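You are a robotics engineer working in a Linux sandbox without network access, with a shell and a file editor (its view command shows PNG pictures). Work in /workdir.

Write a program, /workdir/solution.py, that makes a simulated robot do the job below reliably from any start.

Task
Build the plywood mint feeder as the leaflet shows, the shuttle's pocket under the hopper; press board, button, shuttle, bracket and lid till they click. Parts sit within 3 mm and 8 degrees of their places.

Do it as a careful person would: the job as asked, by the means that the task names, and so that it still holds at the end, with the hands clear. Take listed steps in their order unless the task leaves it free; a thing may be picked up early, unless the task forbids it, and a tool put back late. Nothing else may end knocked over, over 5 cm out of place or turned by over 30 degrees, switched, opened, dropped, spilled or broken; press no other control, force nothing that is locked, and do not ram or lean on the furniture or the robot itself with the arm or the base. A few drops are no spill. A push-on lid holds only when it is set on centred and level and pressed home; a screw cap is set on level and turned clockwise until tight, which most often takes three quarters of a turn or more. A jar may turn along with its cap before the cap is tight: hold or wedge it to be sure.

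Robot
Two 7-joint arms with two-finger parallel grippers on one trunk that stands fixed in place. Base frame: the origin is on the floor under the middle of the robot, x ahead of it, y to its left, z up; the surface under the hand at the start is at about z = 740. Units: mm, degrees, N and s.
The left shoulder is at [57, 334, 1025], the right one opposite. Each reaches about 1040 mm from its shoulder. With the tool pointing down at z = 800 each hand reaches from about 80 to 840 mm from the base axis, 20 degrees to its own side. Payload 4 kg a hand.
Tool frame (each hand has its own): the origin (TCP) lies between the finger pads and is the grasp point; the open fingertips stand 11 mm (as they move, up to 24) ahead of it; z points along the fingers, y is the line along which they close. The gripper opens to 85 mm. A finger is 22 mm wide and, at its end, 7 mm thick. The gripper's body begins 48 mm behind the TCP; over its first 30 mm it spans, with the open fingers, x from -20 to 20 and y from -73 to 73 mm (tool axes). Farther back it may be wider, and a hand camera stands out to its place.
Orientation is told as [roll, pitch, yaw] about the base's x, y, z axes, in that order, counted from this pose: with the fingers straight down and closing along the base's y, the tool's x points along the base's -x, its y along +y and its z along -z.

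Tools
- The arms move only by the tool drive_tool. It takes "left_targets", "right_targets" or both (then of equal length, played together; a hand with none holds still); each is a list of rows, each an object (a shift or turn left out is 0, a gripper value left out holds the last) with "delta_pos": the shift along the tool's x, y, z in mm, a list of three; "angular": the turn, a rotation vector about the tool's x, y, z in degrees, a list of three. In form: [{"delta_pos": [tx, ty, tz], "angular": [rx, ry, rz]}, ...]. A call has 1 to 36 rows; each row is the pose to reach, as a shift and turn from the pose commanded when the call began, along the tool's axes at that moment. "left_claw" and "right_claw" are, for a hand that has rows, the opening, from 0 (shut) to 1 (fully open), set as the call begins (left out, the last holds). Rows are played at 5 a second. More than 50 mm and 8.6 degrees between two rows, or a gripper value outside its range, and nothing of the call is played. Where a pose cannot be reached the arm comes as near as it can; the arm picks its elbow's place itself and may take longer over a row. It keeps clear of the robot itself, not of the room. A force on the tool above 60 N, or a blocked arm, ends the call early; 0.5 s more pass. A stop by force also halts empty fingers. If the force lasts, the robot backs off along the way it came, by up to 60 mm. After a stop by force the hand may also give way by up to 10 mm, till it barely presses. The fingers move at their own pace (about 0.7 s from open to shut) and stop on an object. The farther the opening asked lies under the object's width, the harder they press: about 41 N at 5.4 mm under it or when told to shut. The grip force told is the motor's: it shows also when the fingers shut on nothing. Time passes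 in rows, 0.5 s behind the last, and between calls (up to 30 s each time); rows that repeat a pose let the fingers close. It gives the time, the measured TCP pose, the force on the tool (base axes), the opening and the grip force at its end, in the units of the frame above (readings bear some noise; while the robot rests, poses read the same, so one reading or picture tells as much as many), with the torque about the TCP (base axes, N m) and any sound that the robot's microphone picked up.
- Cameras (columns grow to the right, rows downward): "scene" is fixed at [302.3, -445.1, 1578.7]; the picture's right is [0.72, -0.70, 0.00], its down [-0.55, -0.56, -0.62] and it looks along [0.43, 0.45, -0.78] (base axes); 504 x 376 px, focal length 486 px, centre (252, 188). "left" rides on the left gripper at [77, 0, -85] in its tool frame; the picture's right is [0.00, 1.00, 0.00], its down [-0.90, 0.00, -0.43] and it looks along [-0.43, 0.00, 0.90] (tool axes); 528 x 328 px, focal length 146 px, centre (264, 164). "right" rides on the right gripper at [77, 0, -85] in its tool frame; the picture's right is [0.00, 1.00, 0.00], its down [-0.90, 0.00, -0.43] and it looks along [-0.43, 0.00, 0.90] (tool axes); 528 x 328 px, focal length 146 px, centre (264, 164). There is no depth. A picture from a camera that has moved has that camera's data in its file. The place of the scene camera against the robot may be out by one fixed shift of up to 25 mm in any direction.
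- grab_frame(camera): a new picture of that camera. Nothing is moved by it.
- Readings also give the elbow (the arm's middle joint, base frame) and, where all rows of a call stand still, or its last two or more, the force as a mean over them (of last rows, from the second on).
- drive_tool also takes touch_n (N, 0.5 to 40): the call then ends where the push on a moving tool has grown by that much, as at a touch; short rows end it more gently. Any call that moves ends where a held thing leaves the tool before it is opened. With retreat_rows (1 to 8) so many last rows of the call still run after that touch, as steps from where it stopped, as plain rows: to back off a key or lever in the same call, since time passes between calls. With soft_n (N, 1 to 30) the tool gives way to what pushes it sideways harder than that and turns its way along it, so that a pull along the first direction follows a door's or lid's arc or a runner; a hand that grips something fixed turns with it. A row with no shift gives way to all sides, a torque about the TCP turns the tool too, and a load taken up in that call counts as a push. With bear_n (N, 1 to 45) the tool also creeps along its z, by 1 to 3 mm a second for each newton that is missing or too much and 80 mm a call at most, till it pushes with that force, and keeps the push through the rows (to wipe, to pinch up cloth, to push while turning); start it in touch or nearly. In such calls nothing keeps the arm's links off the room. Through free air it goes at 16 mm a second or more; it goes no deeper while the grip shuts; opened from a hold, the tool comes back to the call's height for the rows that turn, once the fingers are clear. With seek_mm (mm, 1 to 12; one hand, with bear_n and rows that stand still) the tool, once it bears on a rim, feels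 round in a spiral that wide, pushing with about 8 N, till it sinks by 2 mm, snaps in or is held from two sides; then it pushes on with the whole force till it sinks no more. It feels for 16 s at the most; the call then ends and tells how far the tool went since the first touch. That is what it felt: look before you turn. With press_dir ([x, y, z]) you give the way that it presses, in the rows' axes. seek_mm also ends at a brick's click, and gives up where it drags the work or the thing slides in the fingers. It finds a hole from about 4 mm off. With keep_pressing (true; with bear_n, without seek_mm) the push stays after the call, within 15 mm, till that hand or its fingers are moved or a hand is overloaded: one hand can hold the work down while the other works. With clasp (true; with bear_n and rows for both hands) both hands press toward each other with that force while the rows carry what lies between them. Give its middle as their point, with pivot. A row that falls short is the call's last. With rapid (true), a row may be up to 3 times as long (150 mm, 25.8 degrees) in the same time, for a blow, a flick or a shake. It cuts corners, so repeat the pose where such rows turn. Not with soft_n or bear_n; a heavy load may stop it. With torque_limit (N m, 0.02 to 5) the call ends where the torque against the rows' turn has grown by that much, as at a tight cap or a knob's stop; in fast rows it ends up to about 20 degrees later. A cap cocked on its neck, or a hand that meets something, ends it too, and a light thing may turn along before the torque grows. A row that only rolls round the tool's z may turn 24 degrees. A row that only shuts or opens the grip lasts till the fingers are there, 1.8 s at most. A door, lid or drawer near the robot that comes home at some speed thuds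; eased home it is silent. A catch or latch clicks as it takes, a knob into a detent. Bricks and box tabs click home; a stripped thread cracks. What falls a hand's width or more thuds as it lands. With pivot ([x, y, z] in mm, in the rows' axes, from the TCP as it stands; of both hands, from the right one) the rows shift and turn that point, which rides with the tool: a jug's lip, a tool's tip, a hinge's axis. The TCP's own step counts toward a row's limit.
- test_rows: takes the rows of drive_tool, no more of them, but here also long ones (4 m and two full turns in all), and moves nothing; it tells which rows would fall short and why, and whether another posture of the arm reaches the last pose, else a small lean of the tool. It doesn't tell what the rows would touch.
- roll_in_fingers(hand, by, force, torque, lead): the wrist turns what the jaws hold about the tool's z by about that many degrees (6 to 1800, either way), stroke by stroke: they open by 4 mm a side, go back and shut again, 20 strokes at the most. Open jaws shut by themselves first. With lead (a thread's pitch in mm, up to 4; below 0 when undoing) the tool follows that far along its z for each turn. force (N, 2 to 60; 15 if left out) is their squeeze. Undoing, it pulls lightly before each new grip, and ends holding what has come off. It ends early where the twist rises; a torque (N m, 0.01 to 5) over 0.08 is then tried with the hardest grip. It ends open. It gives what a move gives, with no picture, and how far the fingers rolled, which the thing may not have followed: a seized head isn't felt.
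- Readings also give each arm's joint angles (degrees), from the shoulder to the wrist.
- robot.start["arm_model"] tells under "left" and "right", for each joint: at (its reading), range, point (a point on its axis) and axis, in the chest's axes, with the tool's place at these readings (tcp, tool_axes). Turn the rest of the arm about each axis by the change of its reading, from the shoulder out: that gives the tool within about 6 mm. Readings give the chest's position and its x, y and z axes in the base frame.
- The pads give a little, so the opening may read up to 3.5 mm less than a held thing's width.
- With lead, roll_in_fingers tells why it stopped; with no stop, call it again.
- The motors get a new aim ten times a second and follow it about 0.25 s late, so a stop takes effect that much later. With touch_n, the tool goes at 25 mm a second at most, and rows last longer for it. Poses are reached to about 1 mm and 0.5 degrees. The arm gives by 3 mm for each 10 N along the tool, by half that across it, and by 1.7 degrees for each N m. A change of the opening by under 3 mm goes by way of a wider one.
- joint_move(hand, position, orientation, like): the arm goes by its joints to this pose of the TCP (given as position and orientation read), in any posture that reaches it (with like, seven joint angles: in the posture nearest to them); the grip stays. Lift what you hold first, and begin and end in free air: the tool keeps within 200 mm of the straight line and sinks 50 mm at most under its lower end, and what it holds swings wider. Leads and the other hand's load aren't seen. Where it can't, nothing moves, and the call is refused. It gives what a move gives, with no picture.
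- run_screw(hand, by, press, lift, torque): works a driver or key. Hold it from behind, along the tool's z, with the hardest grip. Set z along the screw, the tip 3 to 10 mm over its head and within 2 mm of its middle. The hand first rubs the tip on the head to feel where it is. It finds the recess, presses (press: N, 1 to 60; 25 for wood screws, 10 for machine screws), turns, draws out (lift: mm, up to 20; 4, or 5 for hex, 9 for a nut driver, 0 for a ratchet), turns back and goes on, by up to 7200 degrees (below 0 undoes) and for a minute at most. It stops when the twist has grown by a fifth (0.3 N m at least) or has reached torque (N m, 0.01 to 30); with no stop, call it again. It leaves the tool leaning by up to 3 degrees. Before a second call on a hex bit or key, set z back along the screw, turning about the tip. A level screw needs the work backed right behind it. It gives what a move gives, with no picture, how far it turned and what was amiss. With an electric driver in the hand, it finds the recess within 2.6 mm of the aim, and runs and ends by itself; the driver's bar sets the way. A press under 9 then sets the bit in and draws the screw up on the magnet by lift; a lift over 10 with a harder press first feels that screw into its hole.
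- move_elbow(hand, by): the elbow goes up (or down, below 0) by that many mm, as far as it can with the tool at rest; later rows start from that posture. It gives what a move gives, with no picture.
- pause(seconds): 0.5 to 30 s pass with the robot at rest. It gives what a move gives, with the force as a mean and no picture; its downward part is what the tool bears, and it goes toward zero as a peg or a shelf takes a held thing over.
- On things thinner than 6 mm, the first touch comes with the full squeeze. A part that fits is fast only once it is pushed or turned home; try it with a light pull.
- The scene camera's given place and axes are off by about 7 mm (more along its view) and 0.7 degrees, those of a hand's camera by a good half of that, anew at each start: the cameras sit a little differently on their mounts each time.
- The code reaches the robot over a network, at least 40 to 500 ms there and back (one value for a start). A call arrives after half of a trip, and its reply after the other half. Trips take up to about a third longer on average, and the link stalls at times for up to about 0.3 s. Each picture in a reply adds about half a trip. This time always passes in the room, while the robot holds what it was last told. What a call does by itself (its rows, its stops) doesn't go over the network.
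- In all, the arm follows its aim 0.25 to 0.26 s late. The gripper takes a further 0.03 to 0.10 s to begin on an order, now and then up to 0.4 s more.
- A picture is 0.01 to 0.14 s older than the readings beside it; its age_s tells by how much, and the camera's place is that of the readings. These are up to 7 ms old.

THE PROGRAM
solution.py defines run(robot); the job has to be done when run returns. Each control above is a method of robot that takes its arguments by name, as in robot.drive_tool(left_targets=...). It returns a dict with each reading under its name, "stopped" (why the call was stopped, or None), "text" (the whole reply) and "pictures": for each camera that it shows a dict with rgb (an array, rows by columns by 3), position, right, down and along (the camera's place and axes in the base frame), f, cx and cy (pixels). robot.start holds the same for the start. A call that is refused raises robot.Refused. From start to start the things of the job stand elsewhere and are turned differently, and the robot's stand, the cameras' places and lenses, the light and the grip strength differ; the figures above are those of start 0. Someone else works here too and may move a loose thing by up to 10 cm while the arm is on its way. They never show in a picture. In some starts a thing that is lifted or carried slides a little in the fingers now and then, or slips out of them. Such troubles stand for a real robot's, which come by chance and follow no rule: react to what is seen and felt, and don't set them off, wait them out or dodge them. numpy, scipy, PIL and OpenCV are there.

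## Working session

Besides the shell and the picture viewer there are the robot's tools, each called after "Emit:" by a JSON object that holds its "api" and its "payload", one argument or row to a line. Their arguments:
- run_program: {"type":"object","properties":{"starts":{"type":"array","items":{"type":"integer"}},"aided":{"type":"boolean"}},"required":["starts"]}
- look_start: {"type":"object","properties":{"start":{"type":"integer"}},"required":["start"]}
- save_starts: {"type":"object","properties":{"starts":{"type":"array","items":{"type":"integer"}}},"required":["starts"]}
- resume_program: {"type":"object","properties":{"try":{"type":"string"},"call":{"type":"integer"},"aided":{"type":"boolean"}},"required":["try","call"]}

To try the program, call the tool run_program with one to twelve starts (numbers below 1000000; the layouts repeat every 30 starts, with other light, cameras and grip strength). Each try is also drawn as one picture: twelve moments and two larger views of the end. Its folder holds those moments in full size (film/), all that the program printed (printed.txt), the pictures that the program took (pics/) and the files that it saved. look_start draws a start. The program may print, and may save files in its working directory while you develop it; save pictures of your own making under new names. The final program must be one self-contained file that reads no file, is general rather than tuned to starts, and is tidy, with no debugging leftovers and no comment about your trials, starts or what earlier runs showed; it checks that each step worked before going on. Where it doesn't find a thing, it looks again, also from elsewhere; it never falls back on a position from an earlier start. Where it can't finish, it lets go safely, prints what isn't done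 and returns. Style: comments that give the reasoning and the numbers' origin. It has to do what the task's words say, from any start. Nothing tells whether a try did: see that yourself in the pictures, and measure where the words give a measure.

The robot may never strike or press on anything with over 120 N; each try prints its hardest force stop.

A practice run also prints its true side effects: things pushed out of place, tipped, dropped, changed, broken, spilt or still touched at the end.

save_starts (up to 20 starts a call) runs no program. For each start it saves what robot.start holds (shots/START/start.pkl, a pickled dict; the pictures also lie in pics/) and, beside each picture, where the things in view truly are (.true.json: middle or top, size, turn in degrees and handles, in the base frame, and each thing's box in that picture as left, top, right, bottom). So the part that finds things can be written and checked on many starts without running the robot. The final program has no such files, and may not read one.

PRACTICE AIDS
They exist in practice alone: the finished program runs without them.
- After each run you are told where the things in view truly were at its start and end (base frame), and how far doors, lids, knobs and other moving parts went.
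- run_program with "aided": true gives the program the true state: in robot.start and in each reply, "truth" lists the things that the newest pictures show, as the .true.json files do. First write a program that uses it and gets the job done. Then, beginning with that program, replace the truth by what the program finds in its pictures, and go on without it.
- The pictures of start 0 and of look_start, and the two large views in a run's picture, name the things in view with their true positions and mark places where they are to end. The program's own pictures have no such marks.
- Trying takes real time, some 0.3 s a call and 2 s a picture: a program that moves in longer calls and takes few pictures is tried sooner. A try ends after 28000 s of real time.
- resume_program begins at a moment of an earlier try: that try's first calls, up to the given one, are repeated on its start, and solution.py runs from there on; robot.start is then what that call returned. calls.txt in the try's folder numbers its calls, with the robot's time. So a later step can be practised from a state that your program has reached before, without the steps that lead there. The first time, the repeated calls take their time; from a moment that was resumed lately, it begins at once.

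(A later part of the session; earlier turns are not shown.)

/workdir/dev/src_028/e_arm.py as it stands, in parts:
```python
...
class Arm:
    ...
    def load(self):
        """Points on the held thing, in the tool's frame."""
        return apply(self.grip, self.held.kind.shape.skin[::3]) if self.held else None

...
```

View /tmp/a.png

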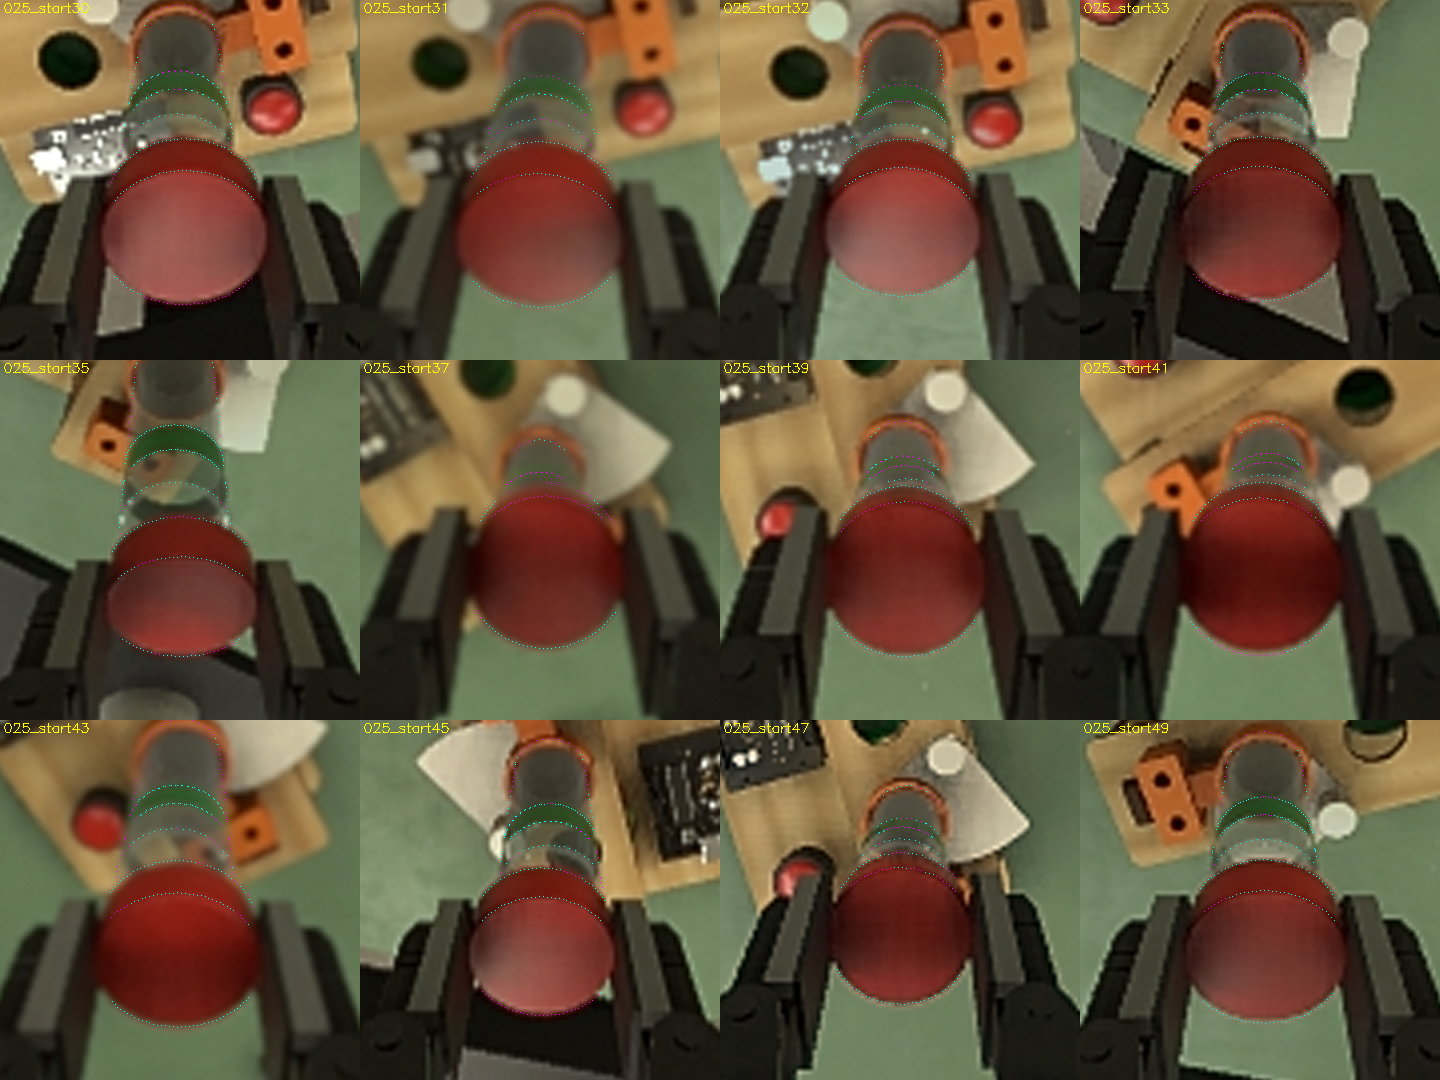

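```bash
cd /workdir; cat src/a_geom.py; cat src/f_plan.py | head -150
```

```text
"""Builds the plywood mint feeder with two arms and their hand cameras.

Every thing on the mat has a small solid model. The models are matched to the pictures, first by
colour and then by their edges, and the same models keep the hands clear of the work.
"""
import collections
import contextlib
import functools
import itertools
import math

import cv2
import numpy as np
from scipy import ndimage
from scipy.spatial import ConvexHull
from scipy.spatial.transform import Rotation

# ---------------------------------------------------------------------------
# Poses: 4 x 4 matrices, in mm and degrees
# ---------------------------------------------------------------------------

UP = np.array([0.0, 0.0, 1.0])
TOOL_DOWN = np.diag([-1.0, 1.0, -1.0, 1.0])  # the tool at orientation [0, 0, 0]


def shift(x=0.0, y=0.0, z=0.0):
    pose = np.eye(4)
    pose[:3, 3] = x, y, z
    return pose


def turn(x=0.0, y=0.0, z=0.0):
    """The rotation with this rotation vector."""
    pose = np.eye(4)
    pose[:3, :3] = cv2.Rodrigues(np.radians([x, y, z]))[0]
    return pose


def twist(six):
    return shift(*six[:3]) @ turn(*six[3:6])


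def inv(pose):
    out = np.eye(4)
    out[:3, :3] = pose[:3, :3].T
    out[:3, 3] = -pose[:3, :3].T @ pose[:3, 3]
    return out


def apply(pose, points):
    return np.asarray(points, float) @ pose[:3, :3].T + pose[:3, 3]


def rotvec(pose):
    return Rotation.from_matrix(pose[:3, :3]).as_rotvec(degrees=True)


def gap(a, b):
    """Distance and angle between two poses."""
    return np.linalg.norm(a[:3, 3] - b[:3, 3]), np.linalg.norm(rotvec(inv(a) @ b))


def heading(pose):
    return math.degrees(math.atan2(pose[1, 0], pose[0, 0]))


def lean(pose):
    """Angle between the pose's z and the vertical."""
    return math.degrees(math.acos(np.clip(pose[2, 2], -1, 1)))


def wrap(angle):
    return (angle + 180.0) % 360.0 - 180.0


def unit(v):
    return v / np.maximum(np.linalg.norm(v, axis=-1, keepdims=True), 1e-9)


def swing(a, b):
    """The shortest rotation that takes the unit vector a to b."""
    axis = np.cross(a, b)
    if np.linalg.norm(axis) < 1e-6:
        axis = np.cross(a, np.eye(3)[np.argmin(np.abs(a))])
    return turn(*(unit(axis) * math.degrees(math.acos(np.clip(np.dot(a, b), -1, 1)))))


def between(a, b, share):
    """The pose that share of the way from a to b."""
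    out = a @ turn(*(rotvec(inv(a) @ b) * share))
    out[:3, 3] = a[:3, 3] + share * (b[:3, 3] - a[:3, 3])
    return out


# ---------------------------------------------------------------------------
# Shapes: convex solids with convex holes, which rays can be cast at
# ---------------------------------------------------------------------------

MAT, WOOD, BURNT, ORANGE, RED, WHITE, BLUE, GREEN, BLACK, STEEL, GREY, GLASS, HAND = range(13)


def circle(radius, x=0.0, y=0.0, corners=24):
    """A polygon with the circle's mean radius."""
    angles = 2 * np.pi * np.arange(corners) / corners
    radius = radius * (1 + (np.pi / corners) ** 2 / 3)
    return np.c_[x + radius * np.cos(angles), y + radius * np.sin(angles)]


def rectangle(length, width, x=0.0, y=0.0, radius=0.0):
    points = []
    for k, (sx, sy) in enumerate(((1, 1), (-1, 1), (-1, -1), (1, -1))):
        for angle in np.radians(90 * k + np.linspace(0, 90, 5)) if radius else [0.0]:
            points.append((x + sx * (length / 2 - radius) + radius * np.cos(angle),
                           y + sy * (width / 2 - radius) + radius * np.sin(angle)))
    return np.array(points)


class Solid:
    """A convex outline (anticlockwise) drawn from z0 to z1, where it may have become another."""

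    def __init__(self, outline, z0, z1, material=MAT, upper=None, side=None, holes=(), pose=None):
        pose = np.eye(4) if pose is None else pose
        count = len(outline)
        low = apply(pose, np.c_[outline, np.full(count, z0)])
        high = apply(pose, np.c_[outline if upper is None else upper, np.full(count, z1)])
        low_next, high_next = np.roll(low, -1, 0), np.roll(high, -1, 0)
        sides = unit(np.cross(low_next - low + high_next - high, high - low))
        top = np.tile(pose[:3, 2], (count, 1))
        self.normals = np.r_[sides, -top[:1], top[:1]]
        self.offsets = (self.normals * np.r_[low, low[:1], high[:1]]).sum(1)
        self.side = material if side is None else side
        self.materials = np.r_[np.full(count, self.side), material, material]
        self.corners = np.r_[low, high]
        self.centre = self.corners.mean(0)
        self.radius = np.linalg.norm(self.corners - self.centre, axis=1).max()
        self.holes = holes
        # An edge is its two ends and the normals of the two faces that meet in it.
        self.edges = np.concatenate([np.stack([low, low_next, sides, -top], 1),
                                     np.stack([high, high_next, sides, top], 1),
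                                     np.stack([low, high, sides, np.roll(sides, 1, 0)], 1)])
        for hole in holes:
            edges = hole.edges.copy()
            edges[:, 2] *= -1
            edges[2 * len(edges) // 3:, 3] *= -1
            self.edges = np.r_[self.edges, edges]

    def span(self, origin, rays):
        """Where the rays enter and leave the convex body, and through which faces."""
        rate = rays @ self.normals.T
        rate[np.abs(rate) < 1e-9] = 1e-9
        reach = (self.offsets - self.normals @ origin) / rate
        entry, leave = np.where(rate < 0, reach, -1e9), np.where(rate > 0, reach, 1e9)
        face_in, face_out, rows = entry.argmax(1), leave.argmin(1), np.arange(len(rays))
        return entry[rows, face_in], leave[rows, face_out], face_in, face_out

    def cast(self, origin, rays):
        near, far, face, _ = self.span(origin, rays)
        normal, material = self.normals[face], self.materials[face]
        for hole in self.holes:
            hole_near, hole_far, _, face = hole.span(origin, rays)
            through = (hole_near <= near + 1e-3) & (hole_far > near)
            near = np.where(through, hole_far + 1e-3, near)
            normal[through], material[through] = -hole.normals[face[through]], self.side
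        return np.where((near < far) & (near > 0), near, np.inf), normal, material

    def depth_of(self, points):
        """How far the points lie outside (below 0: inside); holes count as filled."""
        return (points @ self.normals.T - self.offsets).max(1)

    def buries(self, points):
        """Which points lie over 2 mm deep in the material."""
        return np.all([self.depth_of(points) < -2] + [hole.depth_of(points) > 2 for hole in self.holes], axis=0)


class Shape:
    def __init__(self, *solids):
        self.solids = solids
        self.edges = np.concatenate([s.edges for s in solids])
        self.corners = np.concatenate([s.corners for s in solids])
        self.low, self.high = self.corners.min(0), self.corners.max(0)
        self.centre = (self.low + self.high) / 2
        self.radius = np.linalg.norm(self.corners - self.centre, axis=1).max()

    def depth_of(self, points):
        return np.min([solid.depth_of(points) for solid in self.solids], axis=0)

    def boxes(self, points, margin=0.0):
        """Which points lie in its bounding box, widened by the margin."""
        return ((points > self.low - margin) & (points < self.high + margin)).all(1)

    def surface(self, spacing):
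        """Points on the surface; `spacing` tells how far apart, for a solid of a given radius."""
        points = [self.corners]
        for solid in self.solids:
            step = spacing(solid.radius)
            for a, b, c in solid.corners[ConvexHull(solid.corners).simplices]:
                count = int(max(np.linalg.norm(b - a), np.linalg.norm(c - a)) / step * 2) + 2
                s, t = np.mgrid[0:1:count * 1j, 0:1:count * 1j].reshape(2, -1, 1)
                face = (a + s * (b - a) + t * (c - a))[(s + t <= 1.001).ravel()]
                points.append(face[np.unique(np.round(face / step), axis=0, return_index=True)[1]])
        points = np.concatenate(points)
        return points[np.unique(np.round(points / (0.75 * spacing(0))), axis=0, return_index=True)[1]]

    def skin(self):
        """Points close enough that nothing 6 mm thick passes between them."""
        return self.surface(lambda radius: 4.0 if radius < 30 else 6.0 if radius < 50 else 8.0)

    def fine_skin(self):
        return self.surface(lambda _: 2.0)


def cast(scene, origin, rays):
    """First hits of unit rays in a list of (shape, pose): distance, normal, material, list index."""
    distance, normal = np.full(len(rays), np.inf), np.tile(UP, (len(rays), 1))
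    material, owner = np.full(len(rays), MAT), np.full(len(rays), -1)

    def aimed_at(body, start, directions):
        towards = body.centre - start
        return towards @ towards - np.maximum(directions @ towards, 0) ** 2 <= body.radius ** 2

    for index, (shape, pose) in enumerate(scene):
        start, local = apply(inv(pose), origin), rays @ pose[:3, :3]
        if not aimed_at(shape, start, local).any():
            continue
        for solid in shape.solids:
            rows = np.flatnonzero(aimed_at(solid, start, local))
            if len(rows):
                far, faces, stuff = solid.cast(start, local[rows])
                first = far < distance[rows]
                rows = rows[first]
                distance[rows], normal[rows] = far[first], faces[first] @ pose[:3, :3].T
                material[rows], owner[rows] = stuff[first], index
    return distance, normal, material, owner


# ---------------------------------------------------------------------------
# Choosing grips and places
# ---------------------------------------------------------------------------

# How much wider than a part the fingers are: to take it, where there is room and where not, and to leave it.
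TAKE_PLAYS, LEAVE_PLAY = (14, 6), 8


def twins(kind):
    """The turns about its z that leave a thing the same."""
    return [turn(z=angle) for angle in range(0, 360, 360 // kind.folds if kind.folds else 15)]


def reach_in(kind, pose, pinch, tool):
    """Takes a tool pose at the pinch's middle to where the pads lie well on it.

    Tilted pads reach down with a corner, which goes next to the middle and no deeper than the
    fingertips would. The fingers end just over the mat, or 1 mm over the lowest point of a part that
    lies on something else, so as not to catch that.
    """
    tip, middle, depth = tip_reach(pinch.width - 2), tool[2, 3], pinch.depth
    tool = tool @ shift(max(0, 11 - depth) * np.clip(2 * tool[2, 0], -1, 1), 0, depth - tip)
    lowest = apply(tool, [(x, y * (pinch.width / 2 + 11), tip) for x in (-11, 11) for y in (-1, 1)])[:, 2]
    floor = TABLE + 0.3 if bottom_of(kind, pose) < TABLE + 2.5 else bottom_of(kind, pose) + 1
    return shift(z=max(0, middle - depth - lowest.reshape(2, 2).mean(1).min(), floor - lowest.min())) @ tool


def proper_grasps(kind, pose):
    """(pinch, tool pose) for the pinches that are about level, at any tilt about their line.

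    Off level, the lower finger meets the mat before it has much hold: that limits the thin deck and
    board to 3.5 degrees and the others to 7, while the base is gripped high enough for 30.
    """
    slant = math.sin(math.radians({DECK: 3.5, BOARD: 3.5, BASE: 30}.get(kind, 7)))
    level = heading(inv(pose)) if lean(pose) < 5 else math.degrees(math.atan2(pose[2, 1], pose[2, 0]))
    all_round = [turn(z=level + angle)[:3, 0] for angle in range(0, 360, 15)]
    for pinch in kind.pinches:
        for line in all_round if pinch.line is None else (pinch.line, -pinch.line):
            frame = shift(*pinch.middle)
            frame[:3, :3] = np.c_[np.cross(line, -UP), line, -UP]
            for tool in (pose @ frame @ turn(y=tilt) for tilt in range(0, 360, 15)):
                if abs(tool[2, 1]) < slant and tool[2, 2] < -0.35:
                    yield pinch, reach_in(kind, pose, pinch, tool)


def makeshift_pinch(points, sturdy, tip):
    """The middle, width and cost of what pads hold that end at z = tip, or None. The points are on the
    part, from the pads' middle line and along the tool's axes; only the sturdy ones give a hold.

    Each pad touches where the part stands out most. That must hardly change within 2.5 mm of the pad's
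    rim, or the part is squeezed out, and the two places must face each other within 25 degrees.
    """
    inset = np.minimum(11 - np.abs(points[:, 0]), tip - points[:, 2])
    firm, across = points[sturdy & (inset > 2.5)], points[inset > -1.5, 1]
    if len(firm) < 4 or not 4 < np.ptp(across) < 68:
        return None
    low, high = firm[:, 1].min(), firm[:, 1].max()
    one, other = firm[firm[:, 1] < low + 1], firm[firm[:, 1] > high - 1]
    skew = np.linalg.norm(one[:, None, ::2] - other[:, ::2], axis=2).min() / (high - low + 1e-3)
    if max(low - across.min(), across.max() - high) > 1.5 or skew > 0.47:
        return None
    hold = tip - max(one[:, 2].min(), other[:, 2].min())
    return np.array([0, (low + high) / 2, tip - hold]), high - low, 4 * skew + 8 / min(hold, 10)


def makeshift_grasps(kind, pose):
    """(pinch, tool pose) for whatever the pads can get hold of, however the part lies, but for its pegs.

    Such a hold is not exact enough to build with. It brings the part to where a proper one is free.
    """
    shape, thin = kind.shape, kind.pinches[0].thin
    sturdy = Shape(*[solid for solid in shape.solids if solid.radius > 6]).depth_of(shape.fine_skin) < 0.1
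    for yaw, tilt, roll in itertools.product(range(0, 360, 15), (-60, -45, -25, 0, 25, 45, 60), (-15, 0, 15)):
        frame = shift(*apply(pose, kind.weight)) @ turn(z=yaw) @ turn(y=tilt) @ turn(x=roll) @ TOOL_DOWN
        skin = apply(inv(frame) @ pose, shape.fine_skin)
        for x in np.arange(round(skin[:, 0].min() / 10), skin[:, 0].max() / 10 + 0.5) * 10:
            rows = np.flatnonzero(np.abs(skin[:, 0] - x) < 13)
            points = skin[rows] - (x, 0, 0)
            for tip in points[:, 2].min() + np.array([5.7, 8, 12, 17, 24, 32]) if len(points) else ():
                found = tip < points[:, 2].max() + 6 and makeshift_pinch(points, sturdy[rows], tip)
                if found:
                    middle, width, cost = found
                    depth, middle = tip - middle[2], frame @ shift(x) @ shift(*middle)
                    pinch = Pinch(apply(inv(pose), middle[:3, 3]), None, width, depth, POOR + cost + abs(x) / 40, thin)
                    yield pinch, middle @ shift(z=depth - tip_reach(width - 2))


def pose_cost(arm, tool, opening, things, planning=True):
    """What speaks against the hand coming straight down to this pose; infinite if it can't.

    A plan keeps 1 mm of room and 3 % of the arm's reach in hand, since the grip never comes out exact.
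    """
    most, least = (1, 1) if planning else (1.03, 0)
    strain = max(arm.strain(tool), arm.strain(shift(z=70) @ tool))
    if strain > most:
        return np.inf
    points = apply(tool, hand_points(round(opening)))
    room = clearance(points, things)
    if room > least:
        sweep = [points[k % 3::3] + UP * rise for k, rise in enumerate((6, 14, 25, 40, 60, 85))]
        room = min(room, clearance(np.concatenate(sweep), things))
    return strain ** 4 + 4 / room + (lean(tool @ TOOL_DOWN) / 45) ** 2 if room > least else np.inf


class Move:
    """An arm is to take a thing by a pinch, with its tool at `take`, and to bring it to the pose `goal`.
    It first draws the thing out by `way_out`, if that lies under another."""

    def __init__(self, arm, thing, pinch, take, play):
        self.arm, self.thing, self.pinch, self.take = arm, thing, pinch, take
        self.opening = pinch.width + play
        self.held = inv(thing.pose) @ take  # the tool in the thing's frame
        self.cost, self.way_out, self.goal = pinch.cost + 2 * (play < TAKE_PLAYS[0]), None, None

    @property
    def tilt(self):
        """That of the tool, once the thing is upright."""
        return lean(self.held @ TOOL_DOWN)

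    @property
    def manners(self):
        """Moves that are alike in one of these might go wrong alike: the pinch, and how the hand comes."""
        pinch = self.thing, round(self.pinch.width / 8)
        return (*pinch, *np.round(self.pinch.middle / 15)), (*pinch, self.arm, *np.round(1.4 * self.take[:3, :3]).ravel())

    def leaning(self, angle):
        """The thing's attitude when it leans that far, to the side that takes the tool's tilt away."""
        return turn(*angle * unit(np.cross(self.held[:3, 2], -UP)))


def builds_with(kind, held):
    """A part is put in with the tool about upright. A wall can't be stood on the mat to be taken so,
    and goes in however the tool has to lean."""
    return kind is WALL or lean(held @ TOOL_DOWN) < 20


def holds_at(arms, kind, poses, things):
    """The (arm, tool in the part's frame) with which a part can be put in at one of the poses."""
    return [(arm, inv(pose) @ tool) for pose in poses for pinch, tool in proper_grasps(kind, pose) for arm in arms
            if builds_with(kind, inv(pose) @ tool) and pose_cost(arm, tool, pinch.width + LEAVE_PLAY, things) < np.inf]


def within(holds, pose):
    """Whether a part at that pose is within easy reach for one of the holds."""
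    return any((pose @ held)[2, 2] < -0.6 and arm.strain(shift(z=35) @ pose @ held) < 0.93 for arm, held in holds)


def ways_down(thing):
```

```bash
cd /workdir; sed -n 150,340p src/f_plan.py
```

```text
def ways_down(thing):
    """Functions that give, for a move, the attitudes to set the thing down in; the best comes first.

    That is as it belongs on the mat. A hand can't turn it over in one go, so next best is as near to
    that as it gets: it topples the rest of the way, or comes to lie on its side. The last is just as it
    lies. A wall belongs flat on either face.
    """
    kind, pose = thing.kind, thing.pose
    if kind is WALL:
        yield lambda _: [kind.rests[0] @ twin for twin in twins(kind)]
        if abs(pose[2, 0]) < 0.7:
            yield lambda _: [swing(face, unit(unit(face * (1, 1, 0)) + UP)) @ pose
                             for face in (pose[:3, 0], -pose[:3, 0])]
    else:
        yield lambda _: [kind.rests[0]]
        for angle in (30, 55, 70, 90):
            if angle < lean(pose) - 30:
                yield lambda move, angle=angle: [move.leaning(angle)]
    yield lambda _: [pose]


def ways_out(thing, others):
    """Level shifts, the shortest first, that bring a thing out from under others, such as the deck's
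    edge; none if it can go straight up. The sides of a seat, 13 mm at most, don't count."""
    heights, points = height_map(others), apply(thing.pose, thing.kind.shape.skin) + 2 * UP

    def covered(way):
        return (heights[cell_of(points + way)] > points[:, 2] + 13).any()

    if thing.kind is BASE or not covered(0):
        return []
    room = min(clearance(points, others), 0) - 1
    ways = [np.r_[way, 0] for length in (8, 16, 28, 45, 70) for way in circle(length, corners=12)]
    return [way for way in ways if not covered(way)
            and all(clearance(points + way * share, others) > room for share in (0.25, 0.5, 0.75, 1))]


def takes(arms, thing, grasps, things, failures):
    """The moves that take the thing with one of the grasps, the best first.

    The shutting fingers must meet nothing else. It counts against a move if it has failed before, or if
    the camera won't see the thing well: for others in front of it, or for looking down the clear tube.
    Of the many makeshift pinches, the best one that is free will do for each direction of the tool.
    """
    found, others, done = [], [other for other in things if other is not thing], set()
    grasps, ways = sorted(grasps, key=lambda grasp: grasp[0].cost), ways_out(thing, others)[:12]
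    for play, (pinch, tool), arm in itertools.product(TAKE_PLAYS, grasps, arms):
        direction = (arm, tool[:3, :3].tobytes(), pinch if pinch.cost < POOR else None)
        cost = np.inf if direction in done else pose_cost(arm, tool, pinch.width + play, things)
        if cost < np.inf and clearance(apply(tool, hand_points(round(pinch.width))), others) > 0:
            move, eye = Move(arm, thing, pinch, tool, play), (tool @ arm.mount)[:3, 3] + 35 * UP
            sight = thing.middle - eye
            hidden = cast(bodies(others), eye, unit(sight)[None])[0][0] < np.linalg.norm(sight) - 10
            end_on = thing.kind is TUBE and abs(unit(sight) @ thing.pose[:3, 2]) > math.cos(math.radians(12))
            move.way_out = next((way for way in ways if pose_cost(arm, shift(*way) @ tool, pinch.width, others) < np.inf), None)
            caught = bool(ways) and move.way_out is None
            move.cost += cost + 1.5 * hidden + 3 * end_on + 4 * caught + 1.6 * sum(failures[each] for each in move.manners)
            found.append(move)
            done.add(direction)
    return sorted(found, key=lambda move: move.cost)


def best_move(moves, goals_for, things):
    """The best of the ways to take a thing, with the best of its goals, which come with their costs."""
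    pairs = []
    for move in moves:
        arm, seventh = move.arm, move.arm.posture(move.take)[4]
        for cost, goal in goals_for(move):
            put = goal @ move.held
            strain = arm.strain(put) if put[2, 2] < -0.3 else np.inf
            if strain <= 1:
                pairs.append((move.cost + cost + abs(arm.posture(put)[4] - seventh) / 400, strain ** 4, move, goal, put))
    options, known = [], {}
    for cost, _, move, goal, put in sorted(pairs, key=lambda pair: pair[0] + pair[1]):
        others = [thing for thing in things if thing is not move.thing]
        key = (move.arm, move.pinch, put.round(1).tobytes())
        if key not in known:
            if len(known) >= (150 if options else 1500):
                break
            known[key] = pose_cost(move.arm, put, move.pinch.width + LEAVE_PLAY, others)
        if known[key] < np.inf:
            options.append((cost + known[key], move, goal, put, others))
    for cost, move, goal, put, others in sorted(options, key=lambda option: option[0])[:40]:
        load = apply(inv(move.held), move.thing.kind.shape.skin[::3])
        if move.arm.route(move.take, put, others, load) and move.arm.route(move.arm.parking, move.take, things):
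            move.goal = goal
            return move
    return None


def first_move(moves, goals_for, things):
    """Like best_move, but for many moves: those that cost more are only tried if the others fail."""
    dozens = (moves[first:first + 12] for first in range(0, len(moves), 12))
    return next(filter(None, (best_move(dozen, goals_for, things) for dozen in dozens)), None)


def room_map(things, area):
    """For each cell, how far it is from the mat's rim and from the things. Tall ones count as 40 mm
    wider all round, since the hand's body has to pass them."""
    heights = height_map(things)
    low = ndimage.distance_transform_edt(area & (heights < TABLE + 1))
    tall = ndimage.distance_transform_edt(heights < TABLE + 40)
    return np.minimum(low * CELL, tall * CELL - 40)


def handy(arms, point):
    """How easily the arms' upright hands get there, as the worse one's strain."""
    costs = []
    for arm in arms:
        yaw = math.degrees(math.atan2(*(point - arm.shoulder)[1::-1]))
        costs.append(arm.strain(shift(*point) @ turn(z=yaw + 180) @ TOOL_DOWN))
    return max(costs)


def base_places(arms, base, things, area):
    """Free places for the base at which both hands reach all of the feeder, with their costs. It is
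    better carried low over the bare mat than over other things."""
    others = [thing for thing in things if thing is not base and thing.seat is None]
    room, heights = room_map(others, area), height_map(others) - TABLE
    inside = np.mgrid[-95:96:10, -70:71:10, 0:1].reshape(3, -1).T
    marks = [(-76, 34, 130), (76, 34, 130), (-38, -36, 90), (52, -36, 90), (22, 30, 230)]
    poses = [shift(x, y, TABLE) @ turn(z=yaw) for x in range(360, 601, 20) for y in range(-140, 141, 20)
             for yaw in range(0, 360, 30)]
    places = []
    for pose in poses + [base.pose] * (not is_raised(base.pose)):
        free = room[cell_of(apply(pose, inside))].min()
        strain = max(handy(arms, point) for point in apply(pose, marks)) if free > 6 else np.inf
        if strain < 0.97:
            distance, angle = gap(pose, base.pose)
            under = max(heights[cell_of(apply(between(base.pose, pose, k / 5), inside))].max() for k in range(1, 5))
            places.append((2 * strain ** 6 + 20 / min(free, 50) + distance / 400 + angle / 180 + under / 30, pose))
    return sorted(places, key=lambda place: place[0])


def spare_places(arms, thing, size, things, area):
    """Places with that much room all round, which one of the arms reaches easily, with their costs.
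    Near ones are better, but not the thing's own, where something unseen may be under it."""
    room = room_map([other for other in things if other is not thing], area)
    spots = []
    for x, y in itertools.product(range(300, 761, 20), range(-500, 501, 20)):
        point = np.array([x, y, TABLE + 60])
        free = room[cell_of(point)] - size
        strain = min(handy([arm], point) for arm in arms) if free > 12 else np.inf
        if strain < 0.93:
            distance = np.linalg.norm((point - thing.middle)[:2])
            spots.append((strain ** 6 + 30 / min(free, 60) + distance / 400 + 1.5 * (distance < 1.6 * size), point))
    chosen = []
    for cost, point in sorted(spots, key=lambda spot: spot[0]):
        if len(chosen) < 14 and all(np.linalg.norm(point - other) > 70 for _, other in chosen):
            chosen.append((cost, point))
    return [(cost, shift(*point[:2], TABLE) @ turn(z=yaw)) for cost, point in chosen for yaw in range(0, 360, 30)]


def room_needed(kind, stays):
    """How far a thing reaches from its middle as it belongs on the mat, or else once it has toppled."""
    corners = apply(kind.grounded(kind.rests[0]), kind.shape.corners)
    return np.linalg.norm(corners[:, :2], axis=1).max() if stays else min(kind.shape.radius + 25, 2 * kind.shape.radius)


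def best_drop(arm, goals, things):
    """The best of the goals, which come with their costs, for the thing that the arm holds."""
    others, options = [thing for thing in things if thing is not arm.held], []
    for cost, goal in goals:
        tool = goal @ inv(arm.grip)
        cost += pose_cost(arm, tool, arm.width + LEAVE_PLAY, others, planning=False)
        options.append((cost + abs(arm.posture(tool)[4] - arm.posture(arm.pose)[4]) / 400, goal))
    for cost, goal in sorted(options, key=lambda option: option[0])[:40]:
        if cost < np.inf and arm.route(arm.pose, goal @ inv(arm.grip), others, arm.load):
            return goal
    return None


def prod_poses(arms, point, things, tilts):
    """The (arm, pose) at which the lowest edge of the shut fingertips is on that point, the best first.
    A hand that leans to its own side keeps its arm out of the other's way."""
    options = []
    for arm, yaw, tilt in itertools.product(arms, range(0, 360, 15), tilts):
        tool = shift(*point) @ turn(z=yaw) @ turn(y=tilt) @ TOOL_DOWN @ shift(11 * np.sign(tilt), 0, -tip_reach(0))
        cost = pose_cost(arm, shift(z=10) @ tool, 0, things)
        options.append((cost + 2 * max(0, arm.sign * tool[1, 2] + 0.3), arm, tool))
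    return [(arm, tool) for cost, arm, tool in sorted(options, key=lambda option: option[0]) if cost < np.inf]
```

```bash
cd /workdir; cat src/d_search.py
```

```text
# ---------------------------------------------------------------------------
# Finding things
# ---------------------------------------------------------------------------

TABLE = 740.0  # the height of the mat, from the robot's data sheet
CELL = 4.0  # of the maps of the table, which cover all that the arms reach
MAP_X, MAP_Y = np.meshgrid(np.arange(120, 1160, CELL), np.arange(-760, 760, CELL), indexing="ij")


def cell_of(points):
    rows = np.clip(np.round((points[..., 0] - MAP_X[0, 0]) / CELL), 0, MAP_X.shape[0] - 1)
    columns = np.clip(np.round((points[..., 1] - MAP_Y[0, 0]) / CELL), 0, MAP_X.shape[1] - 1)
    return rows.astype(int), columns.astype(int)


class Thing:
    """A kind of thing at a pose. While it is `lost`, the pose is only where it was last, if anywhere.

    `seat` is its pose in the base's frame once it is built in. One that has `strayed` may have tumbled.
    `moves` counts how often it has been set aside, and `taken_at` is where it was last picked up.
    """

    def __init__(self, kind, pose=None):
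        self.kind, self.pose, self.seat, self.taken_at = kind, pose, None, None
        self.lost, self.strayed, self.moves = pose is None, False, 0

    @property
    def body(self):
        return self.kind.shape, self.pose

    @property
    def middle(self):
        return apply(self.pose, self.kind.shape.centre)


def worth_of(option):
    """For a pair of a pose and its merit."""
    return option[1]


def bodies(things):
    return [thing.body for thing in things]


@functools.lru_cache(64)
def height_of(shape, pose_bytes):
    eye = np.array([600.0, 0.0, 1e6])  # so far up that its rays are as good as plumb
    rays = unit(np.stack([MAP_X, MAP_Y, np.full(MAP_X.shape, TABLE)], -1).reshape(-1, 3) - eye)
    far = cast([(shape, np.frombuffer(pose_bytes).reshape(4, 4))], eye, rays)[0]
    return np.float32(np.maximum(eye[2] + rays[:, 2] * far, TABLE)).reshape(MAP_X.shape)


def height_map(things):
    heights = np.full(MAP_X.shape, TABLE, np.float32)
    for thing in things:
        heights = np.maximum(heights, height_of(thing.kind.shape, thing.pose.tobytes()))
    return heights


def colour_map(material, views, masks, heights):
    """How much the views agree that this material is at that height over each cell."""
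    points = np.stack([MAP_X, MAP_Y, heights + 0 * MAP_X], -1)
    total, weights = 0.0, 0.03  # a tenth of what a view from 270 mm weighs
    for view, mask in zip(views, masks):
        pixels = view.project(points)
        weight = view.sample(mask, pixels) * (view.focal / np.linalg.norm(points - view.pose[:3, 3], axis=2)) ** 2
        total, weights = total + weight * view.sample(view.shares[material], pixels), weights + weight
    return total / weights


def mat_area(views):
    """The cells of the mat, without a rim of 12 mm. Nothing beyond it belongs to the job."""
    green = colour_map(MAT, views, [view.unclaimed([]) for view in views], TABLE) > 0.4
    labels, count = ndimage.label(ndimage.binary_opening(green, iterations=3))
    area = np.zeros(MAP_X.shape, np.uint8)
    if count:
        largest = labels == 1 + np.argmax(np.bincount(labels.ravel())[1:])
        cv2.fillConvexPoly(area, cv2.convexHull(np.int32(np.argwhere(largest)[:, ::-1])), 1)
    return ndimage.binary_erosion(area, iterations=3)


def best_views(views, masks, point, radius, count):
    """The views that show the most of a ball there, and in the most detail."""
    ball = point + 0.6 * radius * np.r_[np.eye(3)[:2], -np.eye(3)[:2], np.zeros((1, 3))]
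    worth = [view.sample(mask, view.project(ball)[None]).mean() / np.linalg.norm(point - view.pose[:3, 3])
             for view, mask in zip(views, masks)]
    return [k for k in np.argsort(worth)[::-1][:count] if worth[k] > 0]


class Patch:
    """A small, coarse cut-out of a view, in which a drawn shape is slid over its colours."""

    def __init__(self, view, mask, point, kind, slides):
        self.view, self.kind = view, kind
        centre = view.project(point)
        ball = point + kind.shape.radius * unit(np.array(list(itertools.product((-1, 0, 1), repeat=3))))
        half = np.clip(np.abs(view.project(ball) - centre).max(), 4, 400)
        step = max(1.0, half / 18)
        moves = np.clip((view.project(point + slides) - centre) / step, -30, 30)
        inner = int(half / step) + 3
        spare = int(np.abs(moves).max()) + 2
        self.moves = moves + spare
        grid = centre + step * np.mgrid[-inner - spare:inner + spare + 1, -inner - spare:inner + spare + 1].T
        self.rays = view.rays(grid[spare:-spare, spare:-spare].reshape(-1, 2))
        self.side = 2 * inner + 1

        def cut(image):
            return view.sample(cv2.blur(image, (round(step), round(step))), grid)

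        self.mask = cut(mask)
        self.colours = {material: cut(view.shares[material] * mask)
                        for solid in kind.shape.solids for material in set(solid.materials)}

    def score(self, pose):
        """For each slide: the area whose colour fits, less that which doesn't and less the thing's
        own colour in a band around it. Also the whole area."""
        _, _, material, owner = cast([(self.kind.shape, pose)], self.view.pose[:3, 3], self.rays)
        material, inside = material.reshape(self.side, -1), np.uint8(owner == 0).reshape(self.side, -1)
        band = cv2.dilate(inside, np.ones((7, 7), np.uint8)) - cv2.dilate(inside, np.ones((3, 3), np.uint8))
        total = -0.5 * cv2.matchTemplate(self.mask, np.float32(inside), cv2.TM_CCORR)
        for each, colour in self.colours.items():
            stencil = 1.5 * inside * (material == each) - 0.7 * band * (each == self.kind.colour)
            total += cv2.matchTemplate(colour, np.float32(stencil), cv2.TM_CCORR)
        return self.view.sample(total, self.moves[None])[0], inside.sum()


def doubt_of(kind, pose, place, loose=False):
    """How far a pose may be out. What lies plainly as it was laid out has only three freedoms."""
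    plain = not loose and lean(pose) < 1.5 and kind not in (DECK, BRACKET, WALL)
    spin = kind.folds > 0 or not plain
    return np.array([place, place, 0, 0, 0, 2.0 * place * spin] if plain else
                    [place, place, 0.7 * place, 1.5 * place, 1.5 * place, 2.0 * place])


def merit(kind, pose, views, things):
    """One figure for what `match` gives. Right poses get over 0.4 in a close view. Only about two
    thirds of the clear tube's edges ever show, which is made up for."""
    edges, colours = match(kind.shape, pose, views, bodies(things))
    return edges * (0.4 + 0.6 * colours) * (1.5 if kind is TUBE else 1)


def buried_share(points, things):
    """The share of the points that is in the table or in things. Cup, tube and rack have hollows that
    the models lack."""
    buried = points[:, 2] < TABLE - 2
    for thing in things:
        local = apply(inv(thing.pose), points)
        if thing.kind not in (CUP, TUBE, RACK) and thing.kind.shape.boxes(local).any():
            buried |= np.any([solid.buries(local) for solid in thing.kind.shape.solids], axis=0)
    return buried.mean()


def fallen_merit(kind, pose, views, things):
    """The merit of a pose that may be anywhere, when all else is known.

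    One that is sunk into other things or hidden by them has few edges to prove, so it must also account
    for its colour and be neither buried nor afloat.
    """
    points = apply(pose, kind.shape.skin)
    buried = max(buried_share(points, things), buried_share(apply(pose, kind.filling[::11]), things))
    afloat = max(0, (points[:, 2] - height_map(things)[cell_of(points)]).min() - 4)
    explained = coverage(kind.shape, pose, kind.colour, views, bodies(things))
    return merit(kind, pose, views, things) * min(1, explained + 0.1) / (1 + 8 * buried + afloat / 10)


def refit(kind, pose, views, things, loose, doubt=4, rating=merit):
    """The pose near this one that the views bear out best, and its merit."""
    pose = fit(kind.shape, pose, views, doubt_of(kind, pose, doubt, loose), bodies(things),
               [max(2, share * doubt) for share in (2, 1.5, 1, 0.7, 0, 0)])
    return pose, rating(kind, pose, views, things)


def flipped(kind, pose, axis):
    """The pose after a half turn about the thing's own x, y or z axis. The tube is known by its band."""
    middle = kind.shape.solids[1].centre if kind is TUBE else kind.shape.centre
    return pose @ shift(*middle) @ turn(*180 * np.eye(3)[axis]) @ shift(*-middle)


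def lid_way_up(pose, view):
    """The lid's outline is the same upside down. Its top is evenly red, with the darkest spots at
    over 0.7 of the brightest; on its hollow side the inner wall brings that under 0.5. From less than
    35 degrees over its face, that can't be told."""
    sight = unit(apply(inv(pose), view.pose[:3, 3]) - LID.shape.centre)[2]
    spots = np.concatenate([circle(radius) for radius in (5, 9, 12.5)])
    spots = apply(pose, np.c_[spots, np.full(len(spots), LID.shape.high[2] * (sight > 0))])
    dark, bright = np.percentile(view.sample(view.rgb[..., 0], view.project(spots)[None]), [8, 85])
    return flipped(LID, pose, 0) if abs(sight) > 0.57 and (dark < 0.6 * bright) == (sight > 0) else pose


def find_leaflet(views, area):
    """The leaflet is the largest pale patch on the mat, and its foot is that patch's long near edge."""
    pale = (colour_map(WHITE, views, [view.unclaimed([]) for view in views], TABLE) > 0.3) & area
    labels, count = ndimage.label(ndimage.binary_opening(ndimage.binary_closing(pale, iterations=2)))
    sizes = np.bincount(labels.ravel())[1:]
    if not count or sizes.max() * CELL ** 2 < 100 ** 2:
        return None
    cells = np.c_[MAP_X.ravel(), MAP_Y.ravel(), np.zeros(MAP_X.size)][labels.ravel() == 1 + sizes.argmax()]
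    options = []
    for yaw in range(-150, -29, 2):
        across, back, _ = apply(turn(z=-yaw), cells).T
        front = np.percentile(back, 0.5)
        foot = across[back < front + 20]
        middle = np.percentile(foot, [2, 98]).mean()
        options.append((len(foot), turn(z=yaw) @ shift(middle, front - LEAFLET.shape.low[1], TABLE)))
    pose = max(options, key=lambda option: option[0])[1]
    return fit(LEAFLET.shape, pose, views, (10, 10, 0, 0, 0, 3), reaches=(8, 5, 3))


def seeds(kind, views, masks, area, ground, fallen):
    """The cells over which the views show the most of the thing's colour."""
    shape = kind.shape
    marks = [(kind.colour, next(solid.centre[2] for solid in shape.solids if kind.colour in solid.materials))]
    if fallen:  # it lies low then, and the button may show nothing but its black back
        marks += [(kind.colour, 6.0)] + [(BLACK, 10.0)] * (kind is BUTTON)
    signs = np.max([ndimage.gaussian_filter(colour_map(colour, views, masks, ground + level) * area,
                                            min(0.35 * shape.radius, 50) / CELL) for colour, level in marks], axis=0)
    peaks = np.argwhere((signs == ndimage.maximum_filter(signs, size=5)) & (signs > max(0.25 * signs.max(), 0.01)))
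    return sorted(map(tuple, peaks), key=lambda cell: -signs[cell])[:4]


def guesses_at(kind, rest, foot, views, masks):
    """For each heading of the thing in that attitude: how well its colours fit near the foot, and where."""
    shape = kind.shape
    span = np.linspace(-1, 1, 21) * max(14, 0.5 * shape.radius)
    slides = np.stack(np.meshgrid(span, span, [0.0]), -1).reshape(-1, 3)
    middle = foot + apply(rest, shape.centre) * UP
    patches = [Patch(views[k], masks[k], middle, kind, slides) for k in best_views(views, masks, middle, shape.radius, 4)]
    level = lean(rest) < 1 or lean(rest) > 179
    for yaw in range(0, 360 if not level else 360 // kind.folds if kind.folds else 1, 12) if patches else ():
        pose = turn(z=yaw) @ rest
        pose = shift(*middle - apply(pose, shape.centre)) @ pose
        scores, areas = zip(*[patch.score(pose) for patch in patches])
        scores = np.sum(scores, axis=0) / (sum(areas) + 10)
        yield scores.max(), shift(*slides[scores.argmax()]) @ pose


def search(kind, views, things, area, falls=None):
    """The pose in the area that the views bear out best, and its merit; the things are known.

    The thing is taken to lie as it was laid out, or else in one of the attitudes `falls`, on the mat
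    or on top of other things.
    """
    shape, fallen = kind.shape, falls is not None
    masks = [view.unclaimed(things) for view in views]
    ground = ndimage.grey_opening(height_map(things), size=5) if fallen else np.full(MAP_X.shape, TABLE)
    guesses = []
    for cell in seeds(kind, views, masks, area, ground, fallen):
        for height, rest in itertools.product({TABLE, round(ground[cell])}, falls if fallen else kind.rests):
            guesses += guesses_at(kind, rest, np.array([MAP_X[cell], MAP_Y[cell], height]), views, masks)
    tried, best = [], (None, 0.0)
    for score, pose in sorted(guesses, key=lambda guess: -guess[0]):
        if len(tried) == (10 if fallen else 5) or score < 0.02:
            break
        if any(gap(pose, other)[0] < 0.4 * shape.radius and gap(pose, other)[1] < 18 for other in tried):
            continue
        tried.append(pose)
        middle = apply(pose, shape.centre)
        near = [views[k] for k in best_views(views, masks, middle, shape.radius, 6)]
        if near:
            wide = max(3.0, min(9.0, 0.12 * shape.radius * near[0].scale(middle)))
            pose = fit(shape, pose, near, doubt_of(kind, pose, 6, fallen), bodies(things),
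                       (wide, wide, 0.7 * wide, 3, 2, 2))
            best = max(best, (pose, (fallen_merit if fallen else merit)(kind, pose, near, things)), key=worth_of)
    return best


def shake(kind, best, views, things):
    """Tries poses round the best (pose, merit) so far, since what lies on or between other things is at
    no height or angle that could be guessed.

    Most tries are a little askew, and moved toward what is under them. The rest are the other way round,
    since a thing's ends may look alike from afar, or on another of its faces.
    """
    chance, heights, centre = np.random.default_rng(0), height_map(things), kind.shape.centre
    faces = itertools.cycle(kind.rests[:1] + kind.falls)
    for number in range(80):
        pose = best[0]
        if number % 8 == 0:
            pose = flipped(kind, pose, number % 3)
        elif number % 8 == 4:
            face = next(faces)
            pose = swing(pose[:3, :3] @ face[2, :3], UP) @ pose
            pose = shift(*apply(best[0], centre) - apply(pose, centre)) @ pose
        else:
            pose = nudged(pose, chance.normal(0, (4, 4, 4, 12, 12, 8)), centred(kind.shape, pose))
            points = apply(pose, kind.shape.skin)
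            pose = shift(z=chance.random() * min(20, (heights[cell_of(points)] - points[:, 2]).max())) @ pose
        best = max(best, refit(kind, pose, views, things, True, 5, fallen_merit), key=worth_of)
    return best[0]


def search_fallen(kind, views, things, area, likely):
    """The best pose and its merit for a thing that may have fallen, or may be near a likely pose.

    A pose with more freedom always fits a little better, so each kind of pose has to beat the plainer
    ones by a margin: as it was laid out, lying on another face, leaning, and then anyhow.
    """
    masks = [view.unclaimed(things) + np.float32(0.1) * view.clear for view in views]

    def near(pose):
        return [views[k] for k in best_views(views, masks, apply(pose, kind.shape.centre), kind.shape.radius, 4)]

    def better(best, pose, margin):
        worth = 0.0 if pose is None else fallen_merit(kind, pose, near(pose), things)
        return (pose, worth) if worth > best[1] + margin else best

    best = better((None, 0.0), search(kind, views, things, area)[0], 0)
    for pose in likely:
        best = better(best, refit(kind, pose, near(pose), things, True)[0], 0.05)
    for falls, enough in ((kind.rests + kind.falls, 0.7), (kind.leans, 0.55)):
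        if best[1] < enough:
            best = better(best, search(kind, views, things, area, falls)[0], 0.08)
    if best[0] is None:
        return best
    return better(best, shake(kind, best, near(best[0]), things), 0.08 if lean(best[0]) < 12 else 0.01)


def search_base(views, things, area, likely, built):
    """The best pose and its merit for the base, with the parts that are built on it. It is too flat to
    tumble, but may have come down with one side on something; that has to fit clearly better."""
    def fitted(pose, loose, doubt=4):
        return refit(BASE, pose, views, things + [Thing(part.kind, pose @ part.seat) for part in built], loose, doubt)

    poses = [pose for pose in (search(BASE, views, things, area)[0], *likely) if pose is not None]
    if not poses:
        return None, 0.0
    flat = max((fitted(levelled(pose), False) for pose in poses), key=worth_of)
    foot, spin = shift(*flat[0][:3, 3]), turn(z=heading(flat[0]))
    tilts = [(0, 0), *np.concatenate([circle(angle, corners=8) for angle in (7, 16, 27)])]
    raised = max((fitted(foot @ BASE.grounded(turn(*tilt) @ spin), True, 6) for tilt in tilts), key=worth_of)
    flat, raised = fitted(flat[0], False), fitted(raised[0], True)
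    return raised if raised[1] > flat[1] + 0.08 and is_raised(raised[0]) else flat


def levelled(pose):
    return shift(*pose[:2, 3], TABLE) @ turn(z=heading(pose))


def is_raised(pose):
    """Whether the base or the deck has something under it: the thinnest part tilts them by 1.8 degrees."""
    return lean(pose) > 1.2 or pose[2, 3] > TABLE + 3


def flat_on(base, kind, things):
    """The poses, 12 mm and 15 degrees apart, at which a thing has room to lie on the base's plate."""
    flat = kind.grounded(kind.rests[0])
    poses = (base.pose @ shift(x, y, BASE.shape.solids[0].corners[:, 2].max()) @ turn(z=yaw) @ flat
             for x, y, yaw in itertools.product(range(-60, 61, 12), range(-36, 37, 12), range(0, 360, 15)))
    return [pose for pose in poses if clearance(apply(pose, kind.shape.skin[::4]), things) > -3]


def bottom_of(kind, pose):
    return apply(pose, kind.shape.corners)[:, 2].min()


def on_mat(kind, pose):
    """Heights are only seen to about 2 mm and tilts to a degree: what comes that near to the mat is
    taken to touch it, or to lie flat on it."""
    rise = bottom_of(kind, pose) - TABLE
    return pose if rise > 2.5 else levelled(pose) if lean(pose) < 1.3 else shift(z=-rise) @ pose
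```

```bash
cd /workdir; for f in src/?_*.py; do awk -v f=$f 'length($0)>118 && $0 !~ /#D$/ {print f":"FNR":"length($0)": "$0}' $f; done; python3 -m pyflakes --version; python3 -m pycodestyle --version; python3 - <<'E'
import pickle,glob,json,numpy as np
for s in sorted(glob.glob('/workdir/shots/*'),key=lambda p:int(p.split('/')[-1])):
    d=pickle.load(open(s+'/start.pkl','rb')); t=json.load(open(glob.glob(s+'/pics/*scene.true.json')[0]))
    t=t if isinstance(t,list) else list(t.values())[0]
    print(s.split('/')[-1],d['chest position'],[x['centre'][2] for x in t if x['name'] in('feeder base','feed button')],end=' | ')
E
```

```text
src/d_search.py:229:122:     patches = [Patch(views[k], masks[k], middle, kind, slides) for k in best_views(views, masks, middle, shape.radius, 4)]
src/e_arm.py:137:127:         points = np.r_[hand_points(round(self.opening))[::6], hand_points(20)[::6], np.zeros((0, 3)) if load is None else load]
src/f_plan.py:86:119:                     pinch = Pinch(apply(inv(pose), middle[:3, 3]), None, width, depth, POOR + cost + abs(x) / 40, thin)
src/f_plan.py:126:122:         return (*pinch, *np.round(self.pinch.middle / 15)), (*pinch, self.arm, *np.round(1.4 * self.take[:3, :3]).ravel())
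src/f_plan.py:142:119:             if builds_with(kind, inv(pose) @ tool) and pose_cost(arm, tool, pinch.width + LEAVE_PLAY, things) < np.inf]
src/f_plan.py:204:128:             move.way_out = next((way for way in ways if pose_cost(arm, shift(*way) @ tool, pinch.width, others) < np.inf), None)
src/f_plan.py:206:123:             move.cost += cost + 1.5 * hidden + 3 * end_on + 4 * caught + 1.6 * sum(failures[each] for each in move.manners)
src/f_plan.py:221:121:                 pairs.append((move.cost + cost + abs(arm.posture(put)[4] - seventh) / 400, strain ** 4, move, goal, put))
src/f_plan.py:306:120:     return np.linalg.norm(corners[:, :2], axis=1).max() if stays else min(kind.shape.radius + 25, 2 * kind.shape.radius)
src/g_job.py:253:120:         pose = fit(kind.shape, nudged(view.tool @ grip, start, pads), [view], doubt, bodies(others), (4, 3, 2, 2), pads)
src/g_job.py:346:129:             places = [(cost + self.chance.uniform(0, thing.moves) + 3 * (number == 0 and not within(holds, place @ laid)), place)
src/g_job.py:347:123:                       for cost, place in spare_places(arms, thing, room_needed(kind, number == 0), self.things, self.area)]
src/g_job.py:350:119:                 return [(cost, place @ rest) for rest in map(kind.grounded, attitudes(move)) for cost, place in places]
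python3.13: No module named pyflakes
python3.13: No module named pycodestyle
Traceback (most recent call last):
  File "<stdin>", line 5, in <module>
TypeError: 'float' object is not iterable
```

```bash
cd /workdir; ls shots | tr '\n' ' '; python3 - <<'E'
import pickle,glob,json,numpy as np
for s in sorted(glob.glob('/workdir/shots/*'),key=lambda p:int(p.split('/')[-1])):
    d=pickle.load(open(s+'/start.pkl','rb')); t=json.load(open(glob.glob(s+'/pics/*scene.true.json')[0]))
    t=t if isinstance(t,list) else [v for v in t.values() if isinstance(v,list) and v and isinstance(v[0],dict)][0]
    print(s.split('/')[-1],d['chest position'],[x['centre'][2] for x in t if x['name'] in('feeder base',)],end=' | ')
E
```

```text
0 1 10 11 12 13 14 15 16 17 18 19 2 3 4 5 6 7 8 9 0 [-0.1, 0.0, 1025.0] [769.0] | 1 [0.0, 0.0, 1024.8] [769.0] | 2 [0.0, -0.2, 1024.8] [769.0] | 3 [-0.1, 0.1, 1024.8] [769.0] | 4 [-0.0, 0.0, 1025.0] [769.0] | 5 [-0.1, 0.1, 1024.8] [769.0] | 6 [0.0, 0.0, 1024.6] [769.0] | 7 [0.0, 0.0, 1024.8] [769.0] | 8 [-0.0, -0.1, 1024.9] [769.0] | 9 [-0.2, -0.2, 1024.8] [769.0] | 10 [0.1, 0.0, 1024.8] [769.0] | 11 [-0.0, -0.1, 1024.9] [769.0] | 12 [0.0, 0.1, 1024.9] [769.0] | 13 [0.0, 0.1, 1024.9] [769.0] | 14 [0.0, -0.2, 1024.8] [769.0] | 15 [0.1, 0.0, 1024.7] [769.0] | 16 [-0.1, -0.1, 1024.8] [769.0] | 17 [0.0, -0.1, 1024.7] [769.0] | 18 [-0.0, 0.0, 1024.7] [769.0] | 19 [0.0, -0.1, 1024.9] [769.0] | 
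```

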